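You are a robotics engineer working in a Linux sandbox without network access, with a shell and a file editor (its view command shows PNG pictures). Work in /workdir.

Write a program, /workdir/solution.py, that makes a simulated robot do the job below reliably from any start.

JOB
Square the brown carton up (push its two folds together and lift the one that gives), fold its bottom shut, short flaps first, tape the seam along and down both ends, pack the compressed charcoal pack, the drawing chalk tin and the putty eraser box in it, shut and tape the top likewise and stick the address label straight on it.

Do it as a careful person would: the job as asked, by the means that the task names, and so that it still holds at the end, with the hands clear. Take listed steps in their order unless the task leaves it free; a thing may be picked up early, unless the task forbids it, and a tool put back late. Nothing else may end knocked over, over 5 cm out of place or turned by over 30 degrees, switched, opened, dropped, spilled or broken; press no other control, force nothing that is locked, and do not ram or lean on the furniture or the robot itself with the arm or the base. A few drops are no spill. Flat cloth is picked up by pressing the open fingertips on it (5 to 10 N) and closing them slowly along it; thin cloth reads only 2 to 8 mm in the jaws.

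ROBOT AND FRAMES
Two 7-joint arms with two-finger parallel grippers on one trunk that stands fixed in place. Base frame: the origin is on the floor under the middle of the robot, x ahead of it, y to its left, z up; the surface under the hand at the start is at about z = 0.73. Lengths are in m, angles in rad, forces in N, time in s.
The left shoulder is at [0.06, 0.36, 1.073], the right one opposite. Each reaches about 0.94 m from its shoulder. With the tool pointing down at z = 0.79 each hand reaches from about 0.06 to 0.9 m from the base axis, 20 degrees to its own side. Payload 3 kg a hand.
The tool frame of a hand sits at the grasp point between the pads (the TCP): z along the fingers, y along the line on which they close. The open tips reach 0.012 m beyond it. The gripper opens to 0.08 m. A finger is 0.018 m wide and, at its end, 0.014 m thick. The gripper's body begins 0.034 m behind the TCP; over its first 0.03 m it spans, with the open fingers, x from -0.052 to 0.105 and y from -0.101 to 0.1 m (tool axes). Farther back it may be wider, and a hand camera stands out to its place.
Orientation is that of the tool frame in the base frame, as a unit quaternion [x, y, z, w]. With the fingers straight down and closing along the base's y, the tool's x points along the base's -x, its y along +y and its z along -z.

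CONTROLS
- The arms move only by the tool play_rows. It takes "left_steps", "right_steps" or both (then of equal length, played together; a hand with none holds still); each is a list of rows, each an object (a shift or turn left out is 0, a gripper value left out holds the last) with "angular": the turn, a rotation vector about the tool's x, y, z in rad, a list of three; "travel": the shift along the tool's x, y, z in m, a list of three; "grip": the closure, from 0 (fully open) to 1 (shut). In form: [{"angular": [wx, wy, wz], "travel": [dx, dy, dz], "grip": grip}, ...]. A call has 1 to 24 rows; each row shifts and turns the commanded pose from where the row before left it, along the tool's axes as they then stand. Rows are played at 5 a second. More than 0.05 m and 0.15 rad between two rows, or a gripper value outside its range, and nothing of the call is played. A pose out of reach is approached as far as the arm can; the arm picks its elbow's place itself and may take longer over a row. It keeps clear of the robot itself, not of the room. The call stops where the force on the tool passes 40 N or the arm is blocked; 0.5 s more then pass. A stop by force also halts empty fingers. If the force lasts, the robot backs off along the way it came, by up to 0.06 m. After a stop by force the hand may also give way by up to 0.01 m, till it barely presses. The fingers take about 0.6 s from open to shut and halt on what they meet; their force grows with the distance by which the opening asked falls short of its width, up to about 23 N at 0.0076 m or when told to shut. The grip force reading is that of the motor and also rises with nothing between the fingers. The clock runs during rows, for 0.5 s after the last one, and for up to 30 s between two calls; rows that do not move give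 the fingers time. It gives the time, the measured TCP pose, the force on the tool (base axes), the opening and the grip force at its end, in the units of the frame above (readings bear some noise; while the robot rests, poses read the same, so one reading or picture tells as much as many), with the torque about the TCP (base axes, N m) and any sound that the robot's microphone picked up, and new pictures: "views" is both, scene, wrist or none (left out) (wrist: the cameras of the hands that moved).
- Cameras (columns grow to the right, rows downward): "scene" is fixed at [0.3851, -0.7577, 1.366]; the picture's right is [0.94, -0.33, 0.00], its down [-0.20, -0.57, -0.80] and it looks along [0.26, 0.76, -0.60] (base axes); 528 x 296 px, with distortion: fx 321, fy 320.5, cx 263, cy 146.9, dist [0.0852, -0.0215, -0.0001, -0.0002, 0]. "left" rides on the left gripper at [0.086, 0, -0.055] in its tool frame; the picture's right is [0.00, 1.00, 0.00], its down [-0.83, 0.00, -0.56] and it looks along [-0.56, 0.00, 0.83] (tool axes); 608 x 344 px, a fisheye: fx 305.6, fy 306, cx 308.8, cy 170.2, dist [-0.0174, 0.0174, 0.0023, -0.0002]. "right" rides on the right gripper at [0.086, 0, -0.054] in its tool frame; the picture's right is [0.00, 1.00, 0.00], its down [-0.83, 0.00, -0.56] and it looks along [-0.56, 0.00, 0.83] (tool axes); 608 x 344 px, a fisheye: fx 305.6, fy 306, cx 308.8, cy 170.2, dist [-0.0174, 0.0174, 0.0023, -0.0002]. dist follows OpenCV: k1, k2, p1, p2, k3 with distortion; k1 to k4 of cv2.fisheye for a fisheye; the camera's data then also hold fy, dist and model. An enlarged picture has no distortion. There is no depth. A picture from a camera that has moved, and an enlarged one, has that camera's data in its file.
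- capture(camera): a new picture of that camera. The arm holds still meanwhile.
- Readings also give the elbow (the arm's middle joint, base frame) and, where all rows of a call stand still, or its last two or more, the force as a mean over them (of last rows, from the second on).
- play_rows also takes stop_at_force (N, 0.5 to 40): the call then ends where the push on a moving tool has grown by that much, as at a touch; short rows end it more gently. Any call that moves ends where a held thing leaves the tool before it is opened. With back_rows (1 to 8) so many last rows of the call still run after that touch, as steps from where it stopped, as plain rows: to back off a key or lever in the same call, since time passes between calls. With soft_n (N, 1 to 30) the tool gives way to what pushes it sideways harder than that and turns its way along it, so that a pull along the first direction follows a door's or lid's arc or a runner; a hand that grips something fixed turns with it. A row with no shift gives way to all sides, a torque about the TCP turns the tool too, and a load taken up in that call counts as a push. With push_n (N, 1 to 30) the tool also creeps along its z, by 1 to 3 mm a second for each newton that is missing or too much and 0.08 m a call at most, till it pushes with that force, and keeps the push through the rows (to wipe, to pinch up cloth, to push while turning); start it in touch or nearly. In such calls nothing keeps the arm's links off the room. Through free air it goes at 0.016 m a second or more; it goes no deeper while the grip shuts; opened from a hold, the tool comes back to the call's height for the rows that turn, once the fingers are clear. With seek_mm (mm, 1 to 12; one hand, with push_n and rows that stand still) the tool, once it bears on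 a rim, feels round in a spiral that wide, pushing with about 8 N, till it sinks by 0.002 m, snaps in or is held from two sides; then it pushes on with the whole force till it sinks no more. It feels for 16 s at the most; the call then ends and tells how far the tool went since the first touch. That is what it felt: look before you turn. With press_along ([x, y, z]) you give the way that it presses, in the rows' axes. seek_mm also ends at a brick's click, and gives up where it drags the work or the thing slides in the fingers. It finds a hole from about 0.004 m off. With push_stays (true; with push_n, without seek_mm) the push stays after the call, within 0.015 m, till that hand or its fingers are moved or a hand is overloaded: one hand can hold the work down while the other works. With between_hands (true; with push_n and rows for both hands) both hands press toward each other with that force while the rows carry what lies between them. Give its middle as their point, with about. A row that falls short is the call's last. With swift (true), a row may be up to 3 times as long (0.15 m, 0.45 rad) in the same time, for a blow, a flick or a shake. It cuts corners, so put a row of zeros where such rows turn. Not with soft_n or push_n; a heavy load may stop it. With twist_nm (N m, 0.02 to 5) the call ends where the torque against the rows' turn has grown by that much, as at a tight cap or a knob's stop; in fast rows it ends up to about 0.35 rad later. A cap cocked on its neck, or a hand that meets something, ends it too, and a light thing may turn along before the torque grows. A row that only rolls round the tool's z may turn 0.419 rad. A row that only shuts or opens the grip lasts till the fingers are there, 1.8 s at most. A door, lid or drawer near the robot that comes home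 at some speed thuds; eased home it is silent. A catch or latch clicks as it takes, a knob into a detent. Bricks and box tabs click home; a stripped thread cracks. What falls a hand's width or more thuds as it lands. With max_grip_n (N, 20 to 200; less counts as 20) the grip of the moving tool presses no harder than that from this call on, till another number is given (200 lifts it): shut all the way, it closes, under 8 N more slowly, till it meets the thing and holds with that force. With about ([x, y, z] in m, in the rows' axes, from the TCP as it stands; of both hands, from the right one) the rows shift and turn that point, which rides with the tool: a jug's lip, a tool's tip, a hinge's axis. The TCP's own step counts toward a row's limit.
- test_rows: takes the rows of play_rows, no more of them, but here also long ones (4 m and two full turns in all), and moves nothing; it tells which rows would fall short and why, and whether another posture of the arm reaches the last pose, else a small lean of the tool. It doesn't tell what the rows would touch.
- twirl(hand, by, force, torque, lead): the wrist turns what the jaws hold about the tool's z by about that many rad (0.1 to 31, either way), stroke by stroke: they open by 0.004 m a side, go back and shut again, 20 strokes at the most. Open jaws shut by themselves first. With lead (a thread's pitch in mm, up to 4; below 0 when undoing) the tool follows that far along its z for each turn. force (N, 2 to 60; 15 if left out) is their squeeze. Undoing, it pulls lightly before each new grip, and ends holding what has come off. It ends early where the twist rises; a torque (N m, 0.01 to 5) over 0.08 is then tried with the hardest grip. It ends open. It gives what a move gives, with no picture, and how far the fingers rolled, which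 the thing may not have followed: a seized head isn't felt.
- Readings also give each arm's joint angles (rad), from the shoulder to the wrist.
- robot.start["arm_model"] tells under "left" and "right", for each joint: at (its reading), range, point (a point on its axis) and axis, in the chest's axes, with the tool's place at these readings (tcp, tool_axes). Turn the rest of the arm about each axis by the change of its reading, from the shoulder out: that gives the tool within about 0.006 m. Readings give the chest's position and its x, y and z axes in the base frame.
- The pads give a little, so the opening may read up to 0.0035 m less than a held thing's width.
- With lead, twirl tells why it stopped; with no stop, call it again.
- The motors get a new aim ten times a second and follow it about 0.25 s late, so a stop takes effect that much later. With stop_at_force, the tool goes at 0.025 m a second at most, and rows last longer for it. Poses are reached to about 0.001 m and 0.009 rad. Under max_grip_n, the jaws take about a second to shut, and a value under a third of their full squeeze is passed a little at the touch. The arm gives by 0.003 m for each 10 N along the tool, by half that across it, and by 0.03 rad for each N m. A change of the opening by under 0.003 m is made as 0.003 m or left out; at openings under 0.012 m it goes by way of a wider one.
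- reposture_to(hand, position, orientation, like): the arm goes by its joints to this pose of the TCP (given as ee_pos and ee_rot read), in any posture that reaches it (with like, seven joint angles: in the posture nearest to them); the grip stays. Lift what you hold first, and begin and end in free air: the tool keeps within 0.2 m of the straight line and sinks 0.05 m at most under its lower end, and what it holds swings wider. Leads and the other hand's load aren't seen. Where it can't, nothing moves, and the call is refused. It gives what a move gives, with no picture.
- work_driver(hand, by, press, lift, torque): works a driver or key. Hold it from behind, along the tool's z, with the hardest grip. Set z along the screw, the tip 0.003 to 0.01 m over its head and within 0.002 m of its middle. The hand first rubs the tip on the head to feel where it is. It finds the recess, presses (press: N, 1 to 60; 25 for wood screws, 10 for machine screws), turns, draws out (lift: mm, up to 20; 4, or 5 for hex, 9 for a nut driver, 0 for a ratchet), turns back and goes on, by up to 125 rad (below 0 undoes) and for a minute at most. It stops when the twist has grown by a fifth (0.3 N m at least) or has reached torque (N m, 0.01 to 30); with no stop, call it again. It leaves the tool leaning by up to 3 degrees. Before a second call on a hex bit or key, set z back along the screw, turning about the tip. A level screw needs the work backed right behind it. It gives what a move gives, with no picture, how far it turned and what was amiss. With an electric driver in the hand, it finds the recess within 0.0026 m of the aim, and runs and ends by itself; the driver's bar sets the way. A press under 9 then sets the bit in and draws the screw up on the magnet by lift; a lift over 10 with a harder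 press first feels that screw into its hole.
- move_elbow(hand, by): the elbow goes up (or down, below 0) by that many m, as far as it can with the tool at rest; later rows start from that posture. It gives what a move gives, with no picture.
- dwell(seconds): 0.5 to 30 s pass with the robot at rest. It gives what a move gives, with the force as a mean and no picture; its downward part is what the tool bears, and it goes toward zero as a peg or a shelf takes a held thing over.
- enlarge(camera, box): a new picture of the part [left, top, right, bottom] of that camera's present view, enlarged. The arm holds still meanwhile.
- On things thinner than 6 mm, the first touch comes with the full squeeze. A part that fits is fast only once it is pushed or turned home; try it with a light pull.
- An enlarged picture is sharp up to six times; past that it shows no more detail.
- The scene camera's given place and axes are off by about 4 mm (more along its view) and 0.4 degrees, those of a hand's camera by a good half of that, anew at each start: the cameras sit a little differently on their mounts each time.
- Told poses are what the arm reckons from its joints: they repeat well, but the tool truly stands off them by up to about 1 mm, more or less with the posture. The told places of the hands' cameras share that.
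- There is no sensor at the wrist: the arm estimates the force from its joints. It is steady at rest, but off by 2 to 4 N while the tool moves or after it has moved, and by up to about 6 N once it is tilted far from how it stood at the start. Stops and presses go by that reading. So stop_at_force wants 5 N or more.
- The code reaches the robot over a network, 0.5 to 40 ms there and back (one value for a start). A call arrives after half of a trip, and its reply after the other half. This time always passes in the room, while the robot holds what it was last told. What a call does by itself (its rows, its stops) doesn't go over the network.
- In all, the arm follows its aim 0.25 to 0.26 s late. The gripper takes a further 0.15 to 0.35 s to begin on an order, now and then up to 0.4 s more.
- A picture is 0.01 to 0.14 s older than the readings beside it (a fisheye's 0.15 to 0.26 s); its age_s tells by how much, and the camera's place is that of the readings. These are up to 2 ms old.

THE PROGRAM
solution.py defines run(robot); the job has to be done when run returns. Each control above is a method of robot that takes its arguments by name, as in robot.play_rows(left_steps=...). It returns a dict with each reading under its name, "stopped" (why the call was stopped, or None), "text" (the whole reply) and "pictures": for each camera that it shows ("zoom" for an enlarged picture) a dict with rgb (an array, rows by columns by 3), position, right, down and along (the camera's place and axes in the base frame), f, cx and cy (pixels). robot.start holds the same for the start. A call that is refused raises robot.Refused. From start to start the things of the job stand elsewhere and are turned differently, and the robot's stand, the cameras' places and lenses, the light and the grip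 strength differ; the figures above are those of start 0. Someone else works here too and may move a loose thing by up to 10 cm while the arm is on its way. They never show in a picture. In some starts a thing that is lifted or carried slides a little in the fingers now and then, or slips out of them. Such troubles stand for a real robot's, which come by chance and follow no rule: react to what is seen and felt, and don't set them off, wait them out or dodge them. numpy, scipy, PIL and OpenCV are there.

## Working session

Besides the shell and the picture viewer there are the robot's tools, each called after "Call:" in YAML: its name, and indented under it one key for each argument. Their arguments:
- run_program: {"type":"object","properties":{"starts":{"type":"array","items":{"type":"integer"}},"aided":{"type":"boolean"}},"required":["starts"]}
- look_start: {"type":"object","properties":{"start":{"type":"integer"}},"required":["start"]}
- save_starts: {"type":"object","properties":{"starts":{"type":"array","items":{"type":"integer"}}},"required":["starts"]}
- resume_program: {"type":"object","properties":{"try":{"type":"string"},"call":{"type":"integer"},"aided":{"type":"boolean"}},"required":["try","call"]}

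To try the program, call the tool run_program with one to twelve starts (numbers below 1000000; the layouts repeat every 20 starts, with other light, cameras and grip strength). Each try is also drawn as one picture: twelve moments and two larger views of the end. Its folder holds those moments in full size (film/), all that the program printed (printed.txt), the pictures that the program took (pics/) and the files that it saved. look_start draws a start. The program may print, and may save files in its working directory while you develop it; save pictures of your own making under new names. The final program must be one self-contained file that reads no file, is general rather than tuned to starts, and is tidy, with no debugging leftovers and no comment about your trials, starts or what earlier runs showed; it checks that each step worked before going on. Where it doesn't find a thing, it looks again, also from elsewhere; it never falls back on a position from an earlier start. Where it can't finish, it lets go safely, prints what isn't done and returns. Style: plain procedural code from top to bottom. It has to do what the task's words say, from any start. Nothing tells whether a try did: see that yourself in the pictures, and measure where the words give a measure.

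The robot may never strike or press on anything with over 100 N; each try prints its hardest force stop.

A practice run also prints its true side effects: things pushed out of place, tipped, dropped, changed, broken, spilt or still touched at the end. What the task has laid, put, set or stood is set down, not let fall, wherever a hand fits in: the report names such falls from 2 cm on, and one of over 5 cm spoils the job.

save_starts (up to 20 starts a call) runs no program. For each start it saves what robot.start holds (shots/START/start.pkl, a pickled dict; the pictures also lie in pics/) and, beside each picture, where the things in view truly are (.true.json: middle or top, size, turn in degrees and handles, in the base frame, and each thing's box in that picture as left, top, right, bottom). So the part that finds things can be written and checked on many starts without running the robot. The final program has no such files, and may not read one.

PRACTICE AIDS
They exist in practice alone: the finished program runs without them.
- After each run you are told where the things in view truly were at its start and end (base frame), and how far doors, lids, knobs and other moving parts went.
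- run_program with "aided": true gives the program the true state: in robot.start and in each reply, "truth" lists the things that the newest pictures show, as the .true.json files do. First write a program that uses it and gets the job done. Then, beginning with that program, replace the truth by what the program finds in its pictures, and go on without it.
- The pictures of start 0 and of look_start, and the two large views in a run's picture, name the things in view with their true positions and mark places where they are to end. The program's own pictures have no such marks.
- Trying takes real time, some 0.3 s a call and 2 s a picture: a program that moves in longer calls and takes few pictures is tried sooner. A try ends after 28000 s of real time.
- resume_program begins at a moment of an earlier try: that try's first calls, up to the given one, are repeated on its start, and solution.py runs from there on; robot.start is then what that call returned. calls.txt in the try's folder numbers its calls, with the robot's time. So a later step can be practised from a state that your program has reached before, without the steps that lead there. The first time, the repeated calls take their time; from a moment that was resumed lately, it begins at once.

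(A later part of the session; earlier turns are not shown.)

```bash
cd /workdir && cat src/a_head* src/b_shapes* src/c_robot*
```

```text
"""Makes up a carton, packs it, tapes it and labels it with two arms.

Poses are 4 x 4 matrices in the base frame. Lengths are in m, angles in degrees, forces in N.
A carton's frame lies in the middle of its four walls, x along the seam and z up.
"""
import re

import cv2
import numpy as np
from scipy.optimize import least_squares
from scipy.spatial.transform import Rotation

LEFT, RIGHT = "left", "right"
HANDS = (LEFT, RIGHT)
SIDE = {LEFT: 1, RIGHT: -1}
X, Y, Z = np.eye(3)
TABLE = 0.73
TIP = 0.012                    # the fingertips reach this far beyond the TCP
FINGER_HALF = 0.009
JAWS = 0.08
WRIST = 0.207                  # behind the TCP
ARM = 0.77                     # from the shoulder to the wrist, at the most
CAMERA = np.array([0.086, 0, -0.055])      # in the tool's frame
OVERHEAD = TABLE + 0.31        # a hand this high clears the carton on its open flaps

CARD = 0.0035
HALF_LENGTH, HALF_WIDTH = 0.11, 0.08       # inside
LONG_HINGE, SHORT_HINGE = 0.0455, 0.042    # above the middle of the walls
LONG_FLAP, SHORT_FLAP = 0.0815, 0.08
ON_FLAPS = LONG_HINGE + LONG_FLAP          # height of the middle while it stands on open flaps
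ON_BOTTOM = LONG_HINGE + CARD / 2
LID = LONG_HINGE + CARD
FLAT_HALF = HALF_LENGTH + HALF_WIDTH
FLAP_RESTS = ((0, 0), (0, 88), (-48, 0), (-48, 88), (25, 88), (53, 88), (90, 90))      # of the long and the short ones
FOLD_GAP = 0.05                # the jaws' opening while they square the carton up
ASKEW = -40                    # the carton's turn at which each hand reaches one short flap

ROLL_RADIUS, ROLL_HALF = 0.055, 0.023      # the tape gun's frame is in the middle of its roll, z toward the hub
ROLL_HEIGHT = 0.027            # while the gun lies on its side
HUB_RADIUS, ROLLER_RADIUS = 0.037, 0.012
ROLLER = np.array([0.105, -0.0602, 0.005])
HANDLE = np.array([-0.072, -0.0257, 0.001])       # where it is held: near the roll, or the gun droops
HANDLE_BOX = ((-0.188, -0.0362, -0.012), (-0.06, -0.0162, 0.013))
GUN_RESTS = ((0, 0), (180, 0), (-90, -20), (-90, 10), (-90, 45), (-90, 180))     # tilt and pitch
BOTTOM_TAPE_END, TOP_TAPE_END = 0.054, 0.049       # how far the roller goes down each end

BOARD = TABLE + 0.018
GOODS = {"charcoal pack": ("print", (0.13, 0.05, 0.024)),
         "chalk tin": ("teal", (0.095, 0.046, 0.022)),
         "eraser box": ("yellow", (0.066, 0.044, 0.034))}
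LABEL_SIZE = (0.114, 0.076)
LABEL_TOP = TABLE + 0.075
LABEL_TAB = LABEL_SIZE[0] / 3  # the end that is held and bends up

STATE = {}


class Trouble(Exception):
    """A step did not go as it should."""


class Slip(Trouble):
    """A held thing has moved in the jaws, or left them."""


# ---------------------------------------------------------------- geometry

def shift(x=0.0, y=0.0, z=0.0):
    pose = np.eye(4)
    pose[:3, 3] = x, y, z
    return pose


def turn(axis, degrees):
    pose = np.eye(4)
    pose[:3, :3] = Rotation.from_rotvec(np.radians(degrees) * axis).as_matrix()
    return pose


def placed(x, y, z, yaw):
    return shift(x, y, z) @ turn(Z, yaw)


def raised(pose, height):
    return shift(z=height) @ pose


def apply(pose, points):
    return np.asarray(points, float) @ pose[:3, :3].T + pose[:3, 3]


def yaw_of(pose):
    return np.degrees(np.arctan2(pose[1, 0], pose[0, 0]))


def wrap(degrees, period=360):
    return (degrees + period / 2) % period - period / 2


def sin(degrees):
    return np.sin(np.radians(degrees))


def cos(degrees):
    return np.cos(np.radians(degrees))


def rotation_between(a, b):
    return Rotation.from_matrix(a[:3, :3].T @ b[:3, :3]).as_rotvec()


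def apart(a, b):
    """Distance and angle between two poses."""
    return np.linalg.norm(a[:3, 3] - b[:3, 3]), np.degrees(np.linalg.norm(rotation_between(a, b)))


def blend(a, b, share):
    pose = a @ turn(rotation_between(a, b), np.degrees(share))
    pose[:3, 3] = a[:3, 3] + share * (b[:3, 3] - a[:3, 3])
    return pose


DOWN = turn(Y, 180)            # fingers down, the hand's camera toward -x
GUN_GRIP = shift(*HANDLE) @ DOWN
SHOULDER = {hand: np.array([0.06, SIDE[hand] * 0.36, 1.073]) for hand in HANDS}
REST = {LEFT: shift(0.48, 0.16, 1.1) @ DOWN, RIGHT: shift(0.48, -0.58, 1.1) @ DOWN}


def fingertip(point, attitude, along_x=0.0, along_y=0.0):
    """The tool pose that puts a spot of the fingertips' plane at a point."""
    return shift(*point) @ attitude @ DOWN @ shift(-along_x, -along_y, -TIP)


def overreach(hand, pose):
    """How much nearer to the shoulder a pose has to come to be within reach, as a level vector."""
    out = apply(pose, (0, 0, -WRIST)) - SHOULDER[hand]
    level = np.hypot(*out[:2])
    return max(0, level - np.sqrt(ARM ** 2 - out[2] ** 2)) / level * out * (1, 1, 0)


def within_reach(hand, pose):
    return shift(*-overreach(hand, pose)) @ pose


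def lean_to_reach(x, y):
    """How far the right hand has to lean to get to a spot near the table."""
    return np.degrees(np.arcsin(min(0.75, np.linalg.norm(overreach(RIGHT, shift(x + 0.02, y, TABLE) @ DOWN)) / WRIST)))


def lookout(point, heading, distance, dip):
    """The tool pose whose camera has a point in the part of its picture that the fingers leave free."""
    eye = placed(*point, heading) @ shift(-distance * cos(dip), 0, distance * sin(dip))
    return eye @ turn(Y, dip - 64) @ DOWN @ shift(*-CAMERA)


# ---------------------------------------------------------------- where the hands go on the carton

def near_fold_stop(corner, squeeze=0.0):
    """Both fingers against the flat carton's near fold, giving room as the wall over it rises."""
    room = max(0, 0.042 + (CARD - 0.058 * cos(corner)) / sin(corner))
    lean = np.interp(corner, (20, 40), (7, 0))
    return fingertip((squeeze - room, 0, 0.0012 + 2 * FINGER_HALF * sin(lean)), turn(Y, -lean), -FINGER_HALF)


def far_fold_lift(corner, squeeze=0.0, press=0.0, lean=25):
    """The far fold in the nook of one leaning finger; measured from the near fold, like near_fold_stop."""
    point = (2 * HALF_LENGTH + 2 * HALF_WIDTH * cos(corner) + 0.001 * sin(corner) - squeeze, 0,
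             CARD + 2 * HALF_WIDTH * sin(corner) - 0.001 - press)
    return fingertip(point, turn(Y, np.interp(corner, (50, 90), (lean, 3))) @ turn(Z, 90), 0, -FOLD_GAP / 2)


def fold_hold(hand, corner, squeeze=0.0, **lift):
    return near_fold_stop(corner, squeeze) if hand == LEFT else far_fold_lift(corner, squeeze, **lift)


def flap_pinch(side, outward):
    """Jaws on the edge of a long flap that leans outward by that angle."""
    hinge = shift(0, side * HALF_WIDTH, LONG_HINGE) @ turn(X, -side * outward)
    return hinge @ shift(0, side * CARD / 2, LONG_FLAP - 0.016) @ DOWN


def short_flap_push(hand, angle):
    """One finger of the open hand on the outside of a short flap that is folded in by that angle."""
    end = -SIDE[hand]
    hinge = shift(end * HALF_LENGTH, 0, SHORT_HINGE) @ turn(Y, -end * angle)
    point = apply(hinge, (end * 0.0115, 0, 0.05))
    return shift(*point) @ turn(Y, end * 25) @ turn(Z, 90) @ DOWN @ shift(0, -end * 0.047, -0.005)


def short_flap_pinch(hand):
    """Jaws astride an end of the carton, to squeeze its short flap toward the inside of the wall."""
    end = -SIDE[hand]
    return fingertip((end * (HALF_LENGTH + CARD), 0, 0), turn(Y, end * 25) @ turn(Z, 90), 0, -end * 0.0135)


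def long_flap_push(hand, angle, reach):
    """Both fingers on the outside of a long flap that is folded in by that angle."""
    point = apply(shift(-HALF_WIDTH, 0, LONG_HINGE) @ turn(Y, angle), (-0.0145, 0, reach))
    return turn(Z, -90 * SIDE[hand]) @ shift(*point) @ turn(Y, -35) @ DOWN @ shift(z=-0.003)


def long_flap_spread(hand, outward, reach=0.06):
    """Both fingers on the inside of a long flap that leans outward by that angle."""
    point = apply(shift(-HALF_WIDTH, 0, LONG_HINGE) @ turn(Y, -outward), (0, 0, reach))
    return turn(Z, -90 * SIDE[hand]) @ fingertip(point, turn(Y, -20), FINGER_HALF)


def seam_hold(height, along=-0.06):
    """A finger on each long flap, beside the seam."""
    return fingertip((along, 0, LID + height), turn(Y, -25), FINGER_HALF)


def side_hold(height):
    """Both fingers on the left long flap, out of the tape gun's way."""
    return turn(Z, -90) @ fingertip((-0.062, 0, LID + height), turn(Y, -35), FINGER_HALF)


def wall_press(hand, gap, roll, lean):
    """Fingertips end on against a long wall. At roll 0 the cameras hang down; lean lifts the wrists."""
    point = (-HALF_WIDTH - CARD - gap - FINGER_HALF * abs(sin(lean)), 0, 0)
    return turn(Y, roll) @ turn(Z, -90 * SIDE[hand]) @ fingertip(point, turn(Y, lean - 90))


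def roller_at(along, height, lean):
    """The tape gun's frame with its roller over the seam and its handle leaning toward the robot."""
    upright = np.eye(4)
    upright[:3, :3] = np.column_stack([-Z, X, -Y])
    return shift(along, 0, LID + height) @ turn(Y, -lean) @ upright @ shift(*-ROLLER)


def label_hold(crease, pitch):
    """Jaws on the label's tab, pitched down along the label; crease is the frame where the tab ends."""
    return crease @ turn(Y, pitch - 90) @ turn(Z, -90) @ DOWN @ shift(z=-0.02 - TIP)


def label_pin(height):
    """One finger of the open right hand on the label's far end, leaning away from the left hand."""
    return turn(Z, -90) @ fingertip((0.015, LABEL_TAB, height), turn(Y, 45), -FINGER_HALF, -0.047)


# ---------------------------------------------------------------- shapes, as arrays of four-cornered faces

BLOCK_FACES = np.array([[[int(bit) for bit in f"{corner:03b}"] for corner in face] for face in
                        ((0, 1, 3, 2), (4, 5, 7, 6), (0, 1, 5, 4), (2, 3, 7, 6), (0, 2, 6, 4), (1, 3, 7, 5))])


def block(pose, low, high):
    return apply(pose, np.where(BLOCK_FACES, high, low))


def carton_shape(corner=90, upper=(0, 0, 0, 0), lower=0):
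    """corner is the angle between the walls; upper, how far the left, right, far and near flaps are folded in."""
    x, y = HALF_WIDTH * cos(corner), HALF_WIDTH * sin(corner)
    walls = ((placed(x, y, 0, 0), HALF_LENGTH, LONG_HINGE, LONG_FLAP),
             (placed(-x, -y, 0, 180), HALF_LENGTH, LONG_HINGE, LONG_FLAP),
             (placed(HALF_LENGTH, 0, 0, corner - 180), HALF_WIDTH, SHORT_HINGE, SHORT_FLAP),
             (placed(-HALF_LENGTH, 0, 0, corner), HALF_WIDTH, SHORT_HINGE, SHORT_FLAP))
    faces = []
    for (wall, half, hinge, flap), fold in zip(walls, upper):
        faces.append(block(wall, (-half, 0, -hinge), (half, CARD, hinge)))
        for end, angle in ((wall, fold), (wall @ turn(Y, 180), lower)):
            faces.append(block(end @ shift(z=hinge) @ turn(X, angle), (0.002 - half, 0, 0), (half - 0.002, CARD, flap)))
    return np.concatenate(faces)


def lying_frame(x, y, yaw, corner):
    """The carton's frame when it lies on the long wall whose middle is at x, y."""
    return placed(x, y, TABLE + CARD, yaw) @ turn(X, 90) @ shift(HALF_WIDTH * cos(corner), HALF_WIDTH * sin(corner))


def lying_shape(x, y, yaw, corner):
    return apply(lying_frame(x, y, yaw, corner), carton_shape(corner))


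def flat_shape(x, y, yaw, corner=2):
    """The flat carton, with the middle between its two folds at x, y."""
    return lying_shape(x - HALF_WIDTH * cos(yaw), y - HALF_WIDTH * sin(yaw), yaw, corner)


def standing_shape(x, y, yaw, corner, *upper):
    return apply(placed(x, y, TABLE + ON_FLAPS, yaw), carton_shape(corner, upper))


def upright_shape(x, y, yaw, corner, *upper):
    return apply(placed(x, y, TABLE + ON_BOTTOM, yaw), carton_shape(corner, upper, 90))


def drum(middle, radius, half, sides):
    rim = np.array([(radius * cos(angle), radius * sin(angle), 0) for angle in np.linspace(0, 360, sides + 1)])
    mantle = [(a - half * Z, b - half * Z, b + half * Z, a + half * Z) for a, b in zip(rim, rim[1:])]
    ends = [np.vstack([0 * Z, rim[i:i + 3]]) + end * half * Z for i in range(0, sides, 2) for end in (-1, 1)]
    return np.concatenate([mantle, ends]) + middle


def gun_frame(x, y, yaw, tilt=0, pitch=0):
    """tilt turns the tape gun off its side, and pitch turns it about the axis of its roll."""
    height = ROLL_RADIUS * abs(sin(tilt)) + ROLL_HEIGHT * abs(cos(tilt))
    return placed(x, y, TABLE + height, yaw) @ turn(X, tilt) @ turn(Z, pitch)


GUN_RED = np.concatenate([block(shift(), *HANDLE_BOX), drum(ROLL_HALF * Z, HUB_RADIUS, 0.001, 18)])
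GUN_PLATE = np.array([(x, y, -ROLL_HEIGHT) for x, y in ((-0.075, 0.013), (0.026, 0.015), (0.06, -0.053), (-0.075, -0.044),
                                                       (0.109, -0.058), (0.103, -0.063))])[[[0, 1, 2, 3], [1, 4, 5, 2]]]
GUN_WHOLE = np.concatenate([block(shift(), *HANDLE_BOX), drum(0, ROLL_RADIUS, ROLL_HALF, 18), GUN_PLATE,
                            drum(ROLLER * (1, 1, 0), ROLLER_RADIUS, ROLL_HALF, 6),
                            block(placed(0.042, 0.036, 0, -50), (0, 0, -ROLL_HALF), (0.112, 0.0005, ROLL_HALF))])


def gun_shape(x, y, yaw):
    """The handle and the hub of the tape gun, as it lies on its side."""
    return apply(gun_frame(x, y, yaw), GUN_RED)


def fallen_gun_shape(*numbers):
    return apply(gun_frame(*numbers), GUN_WHOLE)


def sheet_shape(length, width, height):
    """The shape of a level rectangle, by its x, y and yaw."""
    corners = [[(x * length / 2, y * width / 2, 0) for x, y in ((-1, -1), (1, -1), (1, 1), (-1, 1))]]
    return lambda x, y, yaw: apply(placed(x, y, height, yaw), corners)


def goods_shape(name, foot):
    """The coloured part of a thing whose underside is at that height, by its x, y and yaw."""
    colour, (length, width, height) = GOODS[name]
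    if colour == "print":
        return sheet_shape(length - 0.006, width - 0.006, foot + height)
    half = np.array([length / 2 - 0.001, width / 2 - 0.001])
    return lambda x, y, yaw: block(placed(x, y, foot, yaw), (*-half, 0), (*half, height - 0.001))


# ---------------------------------------------------------------- moving

def call(control, **arguments):
    reply = getattr(STATE["robot"], control)(**arguments)
    STATE["readings"].update(reply)
    return reply


def reading(hand, name):
    return STATE["readings"][f"{hand}_{name}"]


def force(hand):
    return np.array(reading(hand, "contact_force"))


def tool(hand):
    pose = shift(*reading(hand, "ee_pos"))
    pose[:3, :3] = Rotation.from_quat(reading(hand, "ee_rot")).as_matrix()
    return pose


def aim(hand):
    return STATE["aim"][hand]


def play(paths, speed=0.22, spin=40, gap=None, touch=None):
    """Takes the hands through their poses in step. With touch, tells whether a push of that force ended the move."""
    hands = list(paths)
    track = [[aim(hand) for hand in hands]]
    for goals in zip(*paths.values()):
        legs = list(zip(track[-1], goals))
        seconds = max(np.max(np.divide(apart(*leg), (speed, spin))) for leg in legs)
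        count = max(1, int(np.ceil(5 * seconds - 1e-6)))
        track += [[blend(*leg, (row + 1) / count) for leg in legs] for row in range(count)]

    for first in range(1, len(track), 24):
        arguments = {"stop_at_force": touch} if touch else {}
        for index, hand in enumerate(hands):
            poses = [row[index] for row in track[first - 1:first + 24]]
            arguments[f"{hand}_steps"] = [
                {"travel": (np.linalg.inv(a) @ b)[:3, 3].tolist(), "angular": rotation_between(a, b).tolist(),
                 **({} if gap is None else {"grip": 1 - gap / JAWS})} for a, b in zip(poses, poses[1:])]
            STATE["aim"][hand] = poses[-1]
        reply = call("play_rows", **arguments)
        STATE["heard"] += reply["text"]
        short = "out of reach" in reply["text"] or any(apart(tool(hand), aim(hand))[0] > 0.025 for hand in hands)
        if reply["stopped"] or short:
            STATE["aim"].update({hand: tool(hand) for hand in hands})
        if gap is None:
            check_holds(hands, "left the tool" in reply["text"], reply["stopped"] and not touch)
        if "left the tool" in reply["text"] and reply["stopped"]:      # a flap has yielded to the jaws
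            rest_of_track = track[first - 1 + int(re.search(r"in row (\d+)", reply["stopped"]).group(1)):]
            return play(dict(zip(hands, zip(*rest_of_track))), speed, spin, gap, touch)
        if touch and reply["stopped"]:
            return True
        expect(not reply["stopped"] and not short, reply["stopped"] or "a pose is out of reach")
    return False


def check_holds(hands, told_of_loss, halted):
    """What a hand has lost is to be looked for under it. Halted fingers have to be shut again to tell."""
    for hand in hands:
        name = STATE["held"][hand]
        if name and (halted or told_of_loss):
            set_jaws(hand, 0)
        if name and (told_of_loss or reading(hand, "opening") < STATE["width"][hand] / 2 - 0.001):
            STATE["width"][hand] = reading(hand, "opening")
            STATE["held"][hand] = name if STATE["width"][hand] > 0.0015 else None      # it may still hang by an edge
            STATE["foot"].pop(name, None)
            STATE[name] = (*tool(hand)[:2, 3], STATE[name][2])
            raise Slip(f"the {name} slipped out of the jaws")


def move(hand, *poses, **options):
    return play({hand: poses}, **options)


def both(pose_of, rows, **options):
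    """Moves both hands through pose_of(hand, *row)."""
    return play({hand: [pose_of(hand, *row) for row in rows] for hand in HANDS}, **options)


def set_jaws(hand, gap):
    move(hand, aim(hand), gap=gap)
    return reading(hand, "opening")


def seize(hand, name, least, most):
    """Shuts the jaws. Tells whether they hold something of the right width."""
    STATE["held"][hand], STATE["width"][hand] = name, 0
    STATE["width"][hand] = set_jaws(hand, 0)
    STATE["held"][hand] = name if least <= STATE["width"][hand] <= most else None
    return bool(STATE["held"][hand])


def release(hand, gap):
    STATE["held"][hand] = None
    set_jaws(hand, gap)


def lean_and_heading(pose):
    """Splits a hand's attitude, so that its wrist can be led round the side on which it turns freely."""
    axis = np.cross(-Z, pose[:3, 2])
    size = np.linalg.norm(axis) + 1e-9
    lean = axis / size * np.degrees(np.arctan2(size, -pose[2, 2]))
    return lean, yaw_of(turn(lean, -1) @ pose @ DOWN)


def posture(hand, pose):
    """Joint angles for a pose, with the upper arm untwisted and the elbow not out to the left."""
    model = STATE["arm model"][hand]
    home = shift(*model["tcp"])
    home[:3, :3] = np.transpose(model["tool_axes"])

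    def misses(joints):
        links = [shift(*STATE["readings"]["chest position"])]
        for point, axis, change in zip(np.array(model["point"]), np.array(model["axis"]), np.degrees(joints - model["at"])):
            links.append(links[-1] @ shift(*point) @ turn(axis, change) @ shift(*-point))
        reached, elbow = links[7] @ home, apply(links[3], model["point"][3])
        return np.r_[(reached - pose)[:3, 3], 0.3 * rotation_between(reached, pose), 0.01 * joints[2], 0.3 * max(0, elbow[1] - 0.35)]

    return least_squares(misses, model["at"], bounds=np.transpose(model["range"])).x


def overhead(hand, pose):
    return within_reach(hand, raised(pose, max(0, OVERHEAD + 0.02 - pose[2, 3])))


def straighten(hand, goal):
    """Keeps the elbow clear of the room: untwists the upper arm, and goes by the joints where the left arm folds up."""
    folds_up = hand == LEFT and np.linalg.norm(apply(goal, (0, 0, -WRIST)) - SHOULDER[hand]) < 0.56
    if not folds_up and abs(reading(hand, "joint angles")[2]) < 0.45:
        return
    if aim(hand)[2, 3] < OVERHEAD:
        move(hand, overhead(hand, aim(hand)))
    pose = overhead(hand, goal) if folds_up else tool(hand)
    try:
        reply = call("reposture_to", hand=hand, position=pose[:3, 3].tolist(), like=posture(hand, pose).tolist(),
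                     orientation=Rotation.from_matrix(pose[:3, :3]).as_quat().tolist())
    except STATE["robot"].Refused:
        return
    STATE["aim"][hand] = tool(hand)
    expect(not reply["stopped"], reply["stopped"])


def travel(goals, height=OVERHEAD, gap=None):
    """Takes each hand up to a height, over to its goal and down to it, and lets it settle there."""
    paths = {}
    for hand, goal in goals.items():
        if height >= OVERHEAD and not STATE["held"][hand]:
            straighten(hand, goal)
        ends = [np.r_[pose[:2, 3], max(pose[2, 3], height), np.r_[lean_and_heading(pose)]] for pose in (aim(hand), goal)]
        paths[hand] = [within_reach(hand, shift(*spot[:3]) @ turn(spot[3:6], 1) @ turn(Z, spot[6]) @ DOWN)
                       for spot in np.linspace(*ends, 4)] + [goal] * 3
    play(paths, gap=gap)
    STATE["aim"].update({hand: tool(hand) for hand in goals})


def rest(*hands):
    goals = {hand: REST[hand] for hand in hands if apart(aim(hand), REST[hand])[0] > 0.01}
    if goals:
        travel(goals)


def expect(condition, complaint, kind=Trouble):
    if not condition:
        raise kind(complaint)
```

```bash
cd /workdir && cat src/d_vision.py
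```

```text
# ---------------------------------------------------------------- seeing

SURE, LIKELY = 0.8, 0.55       # shares of an outline that match


def ramp(values, zero, one):
    return np.clip((values - zero) / (one - zero), 0, 1)


def disc(size):
    return cv2.getStructuringElement(cv2.MORPH_ELLIPSE, (size, size))


def project(view, points):
    """Fisheye pixels of points in the base frame."""
    x, y, z = np.moveaxis(apply(np.linalg.inv(view["camera"]), points), -1, 0)
    radius = np.hypot(x, y) + 1e-9
    angle = np.arctan2(radius, z)
    scale = angle * np.polyval([*view["dist"][3::-1], 1], angle ** 2) / radius
    return np.stack([view["cx"] + view["f"] * x * scale, view["cy"] + view["fy"] * y * scale], axis=-1)


def table_colour(hand, logs):
    """The table's colour in a picture: at first that of the greenest large part, later that of what looks alike."""
    if hand not in STATE["green"]:
        green = cv2.blur(2 * logs[..., 1] - logs[..., 0] - logs[..., 2], (9, 9))
        STATE["green"][hand] = np.median(logs[np.abs(green - np.percentile(green, 90)) < 0.06], axis=0)
    off = logs - STATE["green"][hand]
    alike = (np.ptp(off, axis=2) < 0.12) & (off[..., 1] > -1)
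    if alike.mean() > 0.08:
        STATE["green"][hand] = np.median(logs[alike], axis=0)
    return STATE["green"][hand]


def make_view(hand, picture, tool, opening):
    """A picture with its camera's pose, its colours balanced on the green table, and the fingers blanked out."""
    view = {key: picture[key] for key in ("f", "fy", "cx", "cy", "dist")}
    told = np.eye(4)
    told[:3] = np.column_stack([picture[key] for key in ("right", "down", "along", "position")])
    told[:3, :3] = Rotation.from_matrix(told[:3, :3]).as_matrix()
    view.update(hand=hand, told=told, camera=told @ STATE["mount"][hand])

    logs = np.log(cv2.GaussianBlur(np.asarray(picture["rgb"], np.float32), (0, 0), 0.6) + 3)
    logs = logs - table_colour(hand, logs)
    view.update(red=logs[..., 0] - logs[..., 1] - 0.21, blue=logs[..., 2] - logs[..., 1] - 0.14,
                light=logs.mean(axis=2), hidden=np.zeros(logs.shape[:2], np.uint8))

    for side in (-1, 1):
        finger = [(x, side * (opening / 2 + y), z) for x in (-0.014, 0.014)
                  for y, z in ((-0.002, 0.015), (0.018, 0.015), (-0.002, -0.034), (0.042, -0.034))]
        cv2.fillConvexPoly(view["hidden"], cv2.convexHull(project(view, apply(tool, finger)).astype(np.int32)), 1)
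    return view


def colour_map(view, colour):
    """How well each pixel fits a colour, from 0 to 1; not a number where the fingers hide the view."""
    red, blue, light = view["red"], view["blue"], view["light"]
    yellow = np.minimum(ramp(blue, -0.35, -0.75), ramp(red + 0.3 * blue, 0.06, -0.02))
    if colour == "light":
        fits = light
    elif colour == "tape":     # more orange than card from above, and glossier from the side
        fits = cv2.blur(red - blue + light, (5, 5))
    elif colour == "brown":
        fits = np.minimum(ramp(red, -0.15, 0.13), ramp(blue, -0.1, -0.22)) * (1 - yellow)
    elif colour == "green":
        fits = ramp(np.hypot(red + 0.21, blue + 0.14), 0.18, 0.1)
    elif colour == "red":
        fits = np.minimum(ramp(red, 0.3, 0.8), ramp(red + blue, -0.1, 0.5))
    elif colour == "gun":
        bright = np.fmax(ramp(red - blue, 0.6, 0.9), colour_map(view, "red"))
        steel = ramp(np.hypot(cv2.blur(red, (3, 3)), cv2.blur(blue, (3, 3))), 0.17, 0.12) * ramp(light, 0.45, 0.3)
        fits = np.maximum(bright, cv2.erode(steel, disc(3)) * cv2.dilate(bright, disc(61)))
    elif colour == "yellow":
        fits = yellow * ramp(red, -0.12, 0)
    elif colour == "teal":
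        fits = ramp(red, -0.28, -0.5) * ramp(light, -2.1, -1.7)
    elif colour == "print":
        ground = cv2.morphologyEx(light, cv2.MORPH_OPEN, disc(9))
        tint = cv2.dilate(np.hypot(*(cv2.blur(hue, (5, 5)) for hue in (red, blue))), disc(3))
        fits = ramp(np.exp(light) - np.exp(ground), 0.08, 0.2) * ramp(ground, 0.1, -0.1) * ramp(tint, 0.22, 0.16)
    else:
        fits = ramp(light, 0.15, 0.55) * ramp(np.hypot(red, blue), 0.26, 0.1)
    if colour in ("yellow", "teal", "print", "white", "gun"):
        fits = cv2.morphologyEx(fits, cv2.MORPH_CLOSE, disc({"print": 21, "gun": 15}.get(colour, 9)))
    return np.where(view["hidden"], np.nan, fits).astype(np.float32)


def sample(view, colour, points):
    """The colour's fit at a table of points in the base frame; not a number where they are out of sight."""
    if ("map", colour) not in view:
        view["map", colour] = colour_map(view, colour)
    pixels = project(view, points).astype(np.float32)
    return cv2.remap(view["map", colour], pixels[..., 0], pixels[..., 1], cv2.INTER_LINEAR, borderValue=np.nan)


def on_edges(faces, edge, share):
    starts, ends = faces.reshape(-1, 3), np.roll(faces, -1, axis=1).reshape(-1, 3)
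    return starts[edge] + share[:, None] * (ends - starts)[edge]


def outline(faces, view):
    """Spots on a shape's outline in a view: each one's edge, its share along that edge, and the way outward."""
    eye = view["camera"][:3, 3]
    runs = (np.roll(faces, -1, axis=1) - faces).reshape(-1, 3)
    counts = np.round(np.linalg.norm(runs, axis=1) / 0.008).astype(int)
    edge = np.repeat(np.arange(len(runs)), counts)
    share = np.concatenate([(np.arange(count) + 0.5) / max(count, 1) for count in counts])
    rays = on_edges(faces, edge, share) - eye
    across = np.cross(runs[edge], rays)
    across /= np.linalg.norm(across, axis=1, keepdims=True)
    fences = np.cross(faces - eye, runs.reshape(faces.shape)).reshape(-1, 3)

    def covered(step):
        sides = ((rays + step * across) @ fences.T > 0).reshape(len(rays), -1, 4).sum(axis=2)
        return (sides % 4 == 0).any(axis=1)

    ahead, behind = covered(0.0003) | covered(0.005), covered(-0.0003) | covered(-0.005)
    keep = ahead != behind
    return edge[keep], share[keep], np.where(ahead[:, None], -across, across)[keep]


def edge_targets(faces, view, colour, span):
    """Where the colour ends near each visible spot of the outline, as (edge, share, way outward, point, offset)."""
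    edge, share, outward = outline(faces, view)
    points = on_edges(faces, edge, share)
    offsets = np.arange(-span - 0.004, span + 0.00401, 0.00025)
    profiles = sample(view, colour, points[:, None] + offsets[:, None] * outward[:, None])
    seen = ~np.isnan(profiles[:, np.abs(offsets) < 0.004]).any(axis=1)
    kernel = np.sign(np.arange(16, -17, -1)) * np.hanning(35)[1:-1]
    drops = np.lib.stride_tricks.sliding_window_view(profiles, 33, axis=1) @ kernel / kernel[:16].sum()
    drops = np.nan_to_num(drops) * (1 - 0.3 * np.abs(offsets[16:-16]) / span)
    found = seen & (drops.max(axis=1) > 0.2)
    offset = offsets[16:-16][drops.argmax(axis=1)]
    targets = points + offset[:, None] * outward
    match = (found & (np.abs(offset) < 0.003)).sum() / max(seen.sum(), 0.4 * len(seen), 1)
    return edge[found], share[found], outward[found], targets[found], match


def mount_error(numbers):
    return shift(*numbers[:3]) @ turn(numbers[3:], 1)


def fit(views, colour, shape, guess, spread, mounts=False):
    """Adjusts a shape's numbers till its outline lies on the colour's edges. Gives them, and the share that matches.

    With mounts, six more numbers for each hand tell how its camera sits off the told place.
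    """
    count = len(guess)
    guess = np.r_[guess, np.zeros(12 * mounts)]
    spread = np.r_[spread, np.tile(np.repeat((0.001, 0.1), 3), 2 * mounts)]

    def faces_in_views(steps):
        numbers = guess + steps * spread
        faces = shape(*numbers[:count])
        if not mounts:
            return [faces] * len(views)
        errors = dict(zip(HANDS, numbers[count:].reshape(2, 6)))
        return [apply(view["camera"] @ np.linalg.inv(view["told"] @ mount_error(errors[view["hand"]])), faces)
                for view in views]

    def misses(steps):
        return np.concatenate([steps] + [1000 * np.sum((on_edges(faces, edge, share) - points) * outward, axis=1)
                                         for faces, (edge, share, outward, points, _) in zip(faces_in_views(steps), targets)])

    best = np.zeros(len(guess))
    for span in (0.02, 0.012, 0.006, 0.004):
        targets = [edge_targets(faces, view, colour, span) for faces, view in zip(faces_in_views(best), views)]
        best = least_squares(misses, best, loss="cauchy", f_scale=200 * span, max_nfev=8).x
    match = np.mean([edge_targets(faces, view, colour, 0.006)[-1] for faces, view in zip(faces_in_views(best), views)])
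    return guess + best * spread, match


def search(views, colour, shape, guess, reach, yaws, step):
    """The x, y and yaw on a grid round the guess at which the shape best fits the colour."""
    line = np.arange(-np.ceil(reach / step), np.ceil(reach / step) + 1) * step
    moves = np.array([(x, y, 0) for x in line for y in line if np.hypot(x, y) < reach + step])
    best = (-np.inf, guess)
    for yaw in yaws:
        faces = shape(*guess[:2], guess[2] + yaw, *guess[3:])
        scores = np.zeros(len(moves))
        for view in views:
            edge, share, outward = outline(faces, view)
            pick = np.linspace(0, len(edge) - 1, 60).astype(int)
            points = on_edges(faces, edge[pick], share[pick]) + moves[:, None]
            for side in (-1, 1):
                fits = sample(view, colour, points + side * step * outward[pick])
                scores -= side * np.nan_to_num(fits - 0.5).mean(axis=1)
        if scores.max() > best[0]:
            x, y, _ = moves[scores.argmax()]
            best = (scores.max(), (guess[0] + x, guess[1] + y, guess[2] + yaw, *guess[3:]))
    return best[1]


def pictures(hands):
    return [make_view(hand, call("capture", camera=hand)["pictures"][hand], tool(hand), reading(hand, "opening"))
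            for hand in hands]


def look_at(point, hands, heading, distance, dip):
    """Pictures of a point, each hand looking from its own side."""
    travel({hand: within_reach(hand, lookout(point, -SIDE[hand] * heading, distance, dip)) for hand in hands})
    return pictures(hands)


def spot(views, colour, shape, guess, spread, reach=0.13, yaws=range(-30, 31, 10), step=0.012):
    """Fits a shape at the guess, and searches round it where that is no good."""
    numbers, match = fit(views, colour, shape, guess, spread)
    if match > SURE:
        return numbers, match
    searched = fit(views, colour, shape, search(views, colour, shape, guess, reach, yaws, step), spread)
    return searched if searched[1] > match else (numbers, match)


def find_carton(height, *forms):
    """Looks at the carton with both hands' cameras, from further sides if need be.

    A form is a shape, a guess at its angles and their spread. Gives the first shape that fits well, or else the best
    one, and its numbers.
    """
    for heading, distance, reach, swing in ((45, 0.45, 0.13, 30), (65, 0.5, 0.2, 90), (55, 0.42, 0.3, 90)):
        STATE["views"] = look_at((*STATE["carton"][:2], TABLE + height), HANDS, heading, distance, 46)
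        fits = []
        for shape, angles, spread in forms:
            fits.append(spot(STATE["views"], "brown", shape, (*STATE["carton"], *angles), (0.03, 0.03, 10, *spread),
                             reach, range(-swing, swing + 1, 10)))
            if fits[-1][1] > SURE:
                break
        best = np.argmax([match for _, match in fits])
        numbers, match = fits[best]
        if match > LIKELY:
            STATE["carton"] = numbers[:3]
            return forms[best][0], numbers
    raise Trouble("the carton is not seen as it should be")


def find_small(hand, name, colour, shape, reach=0.13):
    """Looks for a thing with one hand's camera, from further sides if need be."""
    x, y, _ = STATE[name]
    for heading, distance, wider in ((0, 0.36, 0), (50, 0.4, 0.05), (-40, 0.5, 0.2)):
        views = look_at((x, y, TABLE + 0.03), [hand], heading, distance, 64)
        numbers, match = spot(views, colour, shape, STATE[name], (0.03, 0.03, 20), reach + wider, range(-180, 180, 15), 0.01)
        if match > LIKELY:
            STATE[name] = numbers
            return views
    raise Trouble(f"the {name} is not to be seen")


def fit_fallen_gun(views, rest, reach):
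    """A pose of the tape gun near one of its rests, and how well it matches; not at all if its handle is not red."""
    numbers, match = spot(views, "gun", fallen_gun_shape, (*STATE["tape gun"], *rest), (0.03, 0.03, 20, 3, 15),
                          reach, range(-180, 180, 15))
    handle = apply(gun_frame(*numbers), [[HANDLE - back * X for back in np.arange(0.015, 0.105, 0.005)]])
    return numbers, match * (np.mean(np.fmax.reduce([sample(view, "red", handle) for view in views]) > 0.5) > 0.6)


def find_gun():
    """The tape gun's x, y, yaw, tilt and pitch, however it has come to rest."""
    views, before = [], STATE["tape gun"]
    for heading, distance, reach in ((20, 0.4, 0.15), (70, 0.42, 0.25), (0, 0.5, 0.3), (50, 0.55, 0.4)):
        views = views[-1:] + look_at((*STATE["tape gun"][:2], TABLE + 0.03), [RIGHT], heading, distance, 60)
        numbers, match = spot(views[-1:], "red", gun_shape, STATE["tape gun"], (0.03, 0.03, 20), reach, range(-180, 180, 15))
        if match > SURE:
            STATE["tape gun"] = numbers
            return (*numbers, 0, 0)
        if len(views) > 1:
            (x, y, yaw, tilt, pitch), match = max((fit_fallen_gun(views, rest, reach) for rest in GUN_RESTS), key=lambda found: found[1])
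            if match > 0.2:
                STATE["tape gun"] = (x, y, wrap(yaw + pitch * round(cos(tilt))))
            if match > 0.4:
                return (*STATE["tape gun"], tilt, pitch * abs(round(sin(tilt))))
    if STATE["tape gun"] is before:      # nothing like it was seen here, so the next search is elsewhere
        STATE["tape gun"] = (0.7, -0.35 if before[1] < -0.5 else -0.6, 0)
    raise Trouble("the tape gun is not to be seen")


def hover_over(hand, name, colour, shape, hover_of, gap):
    """Brings a hand close to a thing, till a look from there shows the thing where the hand expects it."""
    for _ in range(4):
        travel({hand: hover_of(*STATE[name])}, TABLE + 0.2, gap)
        STATE["views"] = pictures([hand])
        numbers, match = spot(STATE["views"], colour, shape, STATE[name], (0.03, 0.03, 20), step=0.008)
        if match <= LIKELY:
            find_small(hand, name, colour, shape)
            continue
        distance, angle = apart(hover_of(*numbers), hover_of(*STATE[name]))
        STATE[name] = numbers
        if distance < 0.012 and angle < 6:
            return numbers
    raise Trouble(f"the {name} is not seen clearly enough")
```

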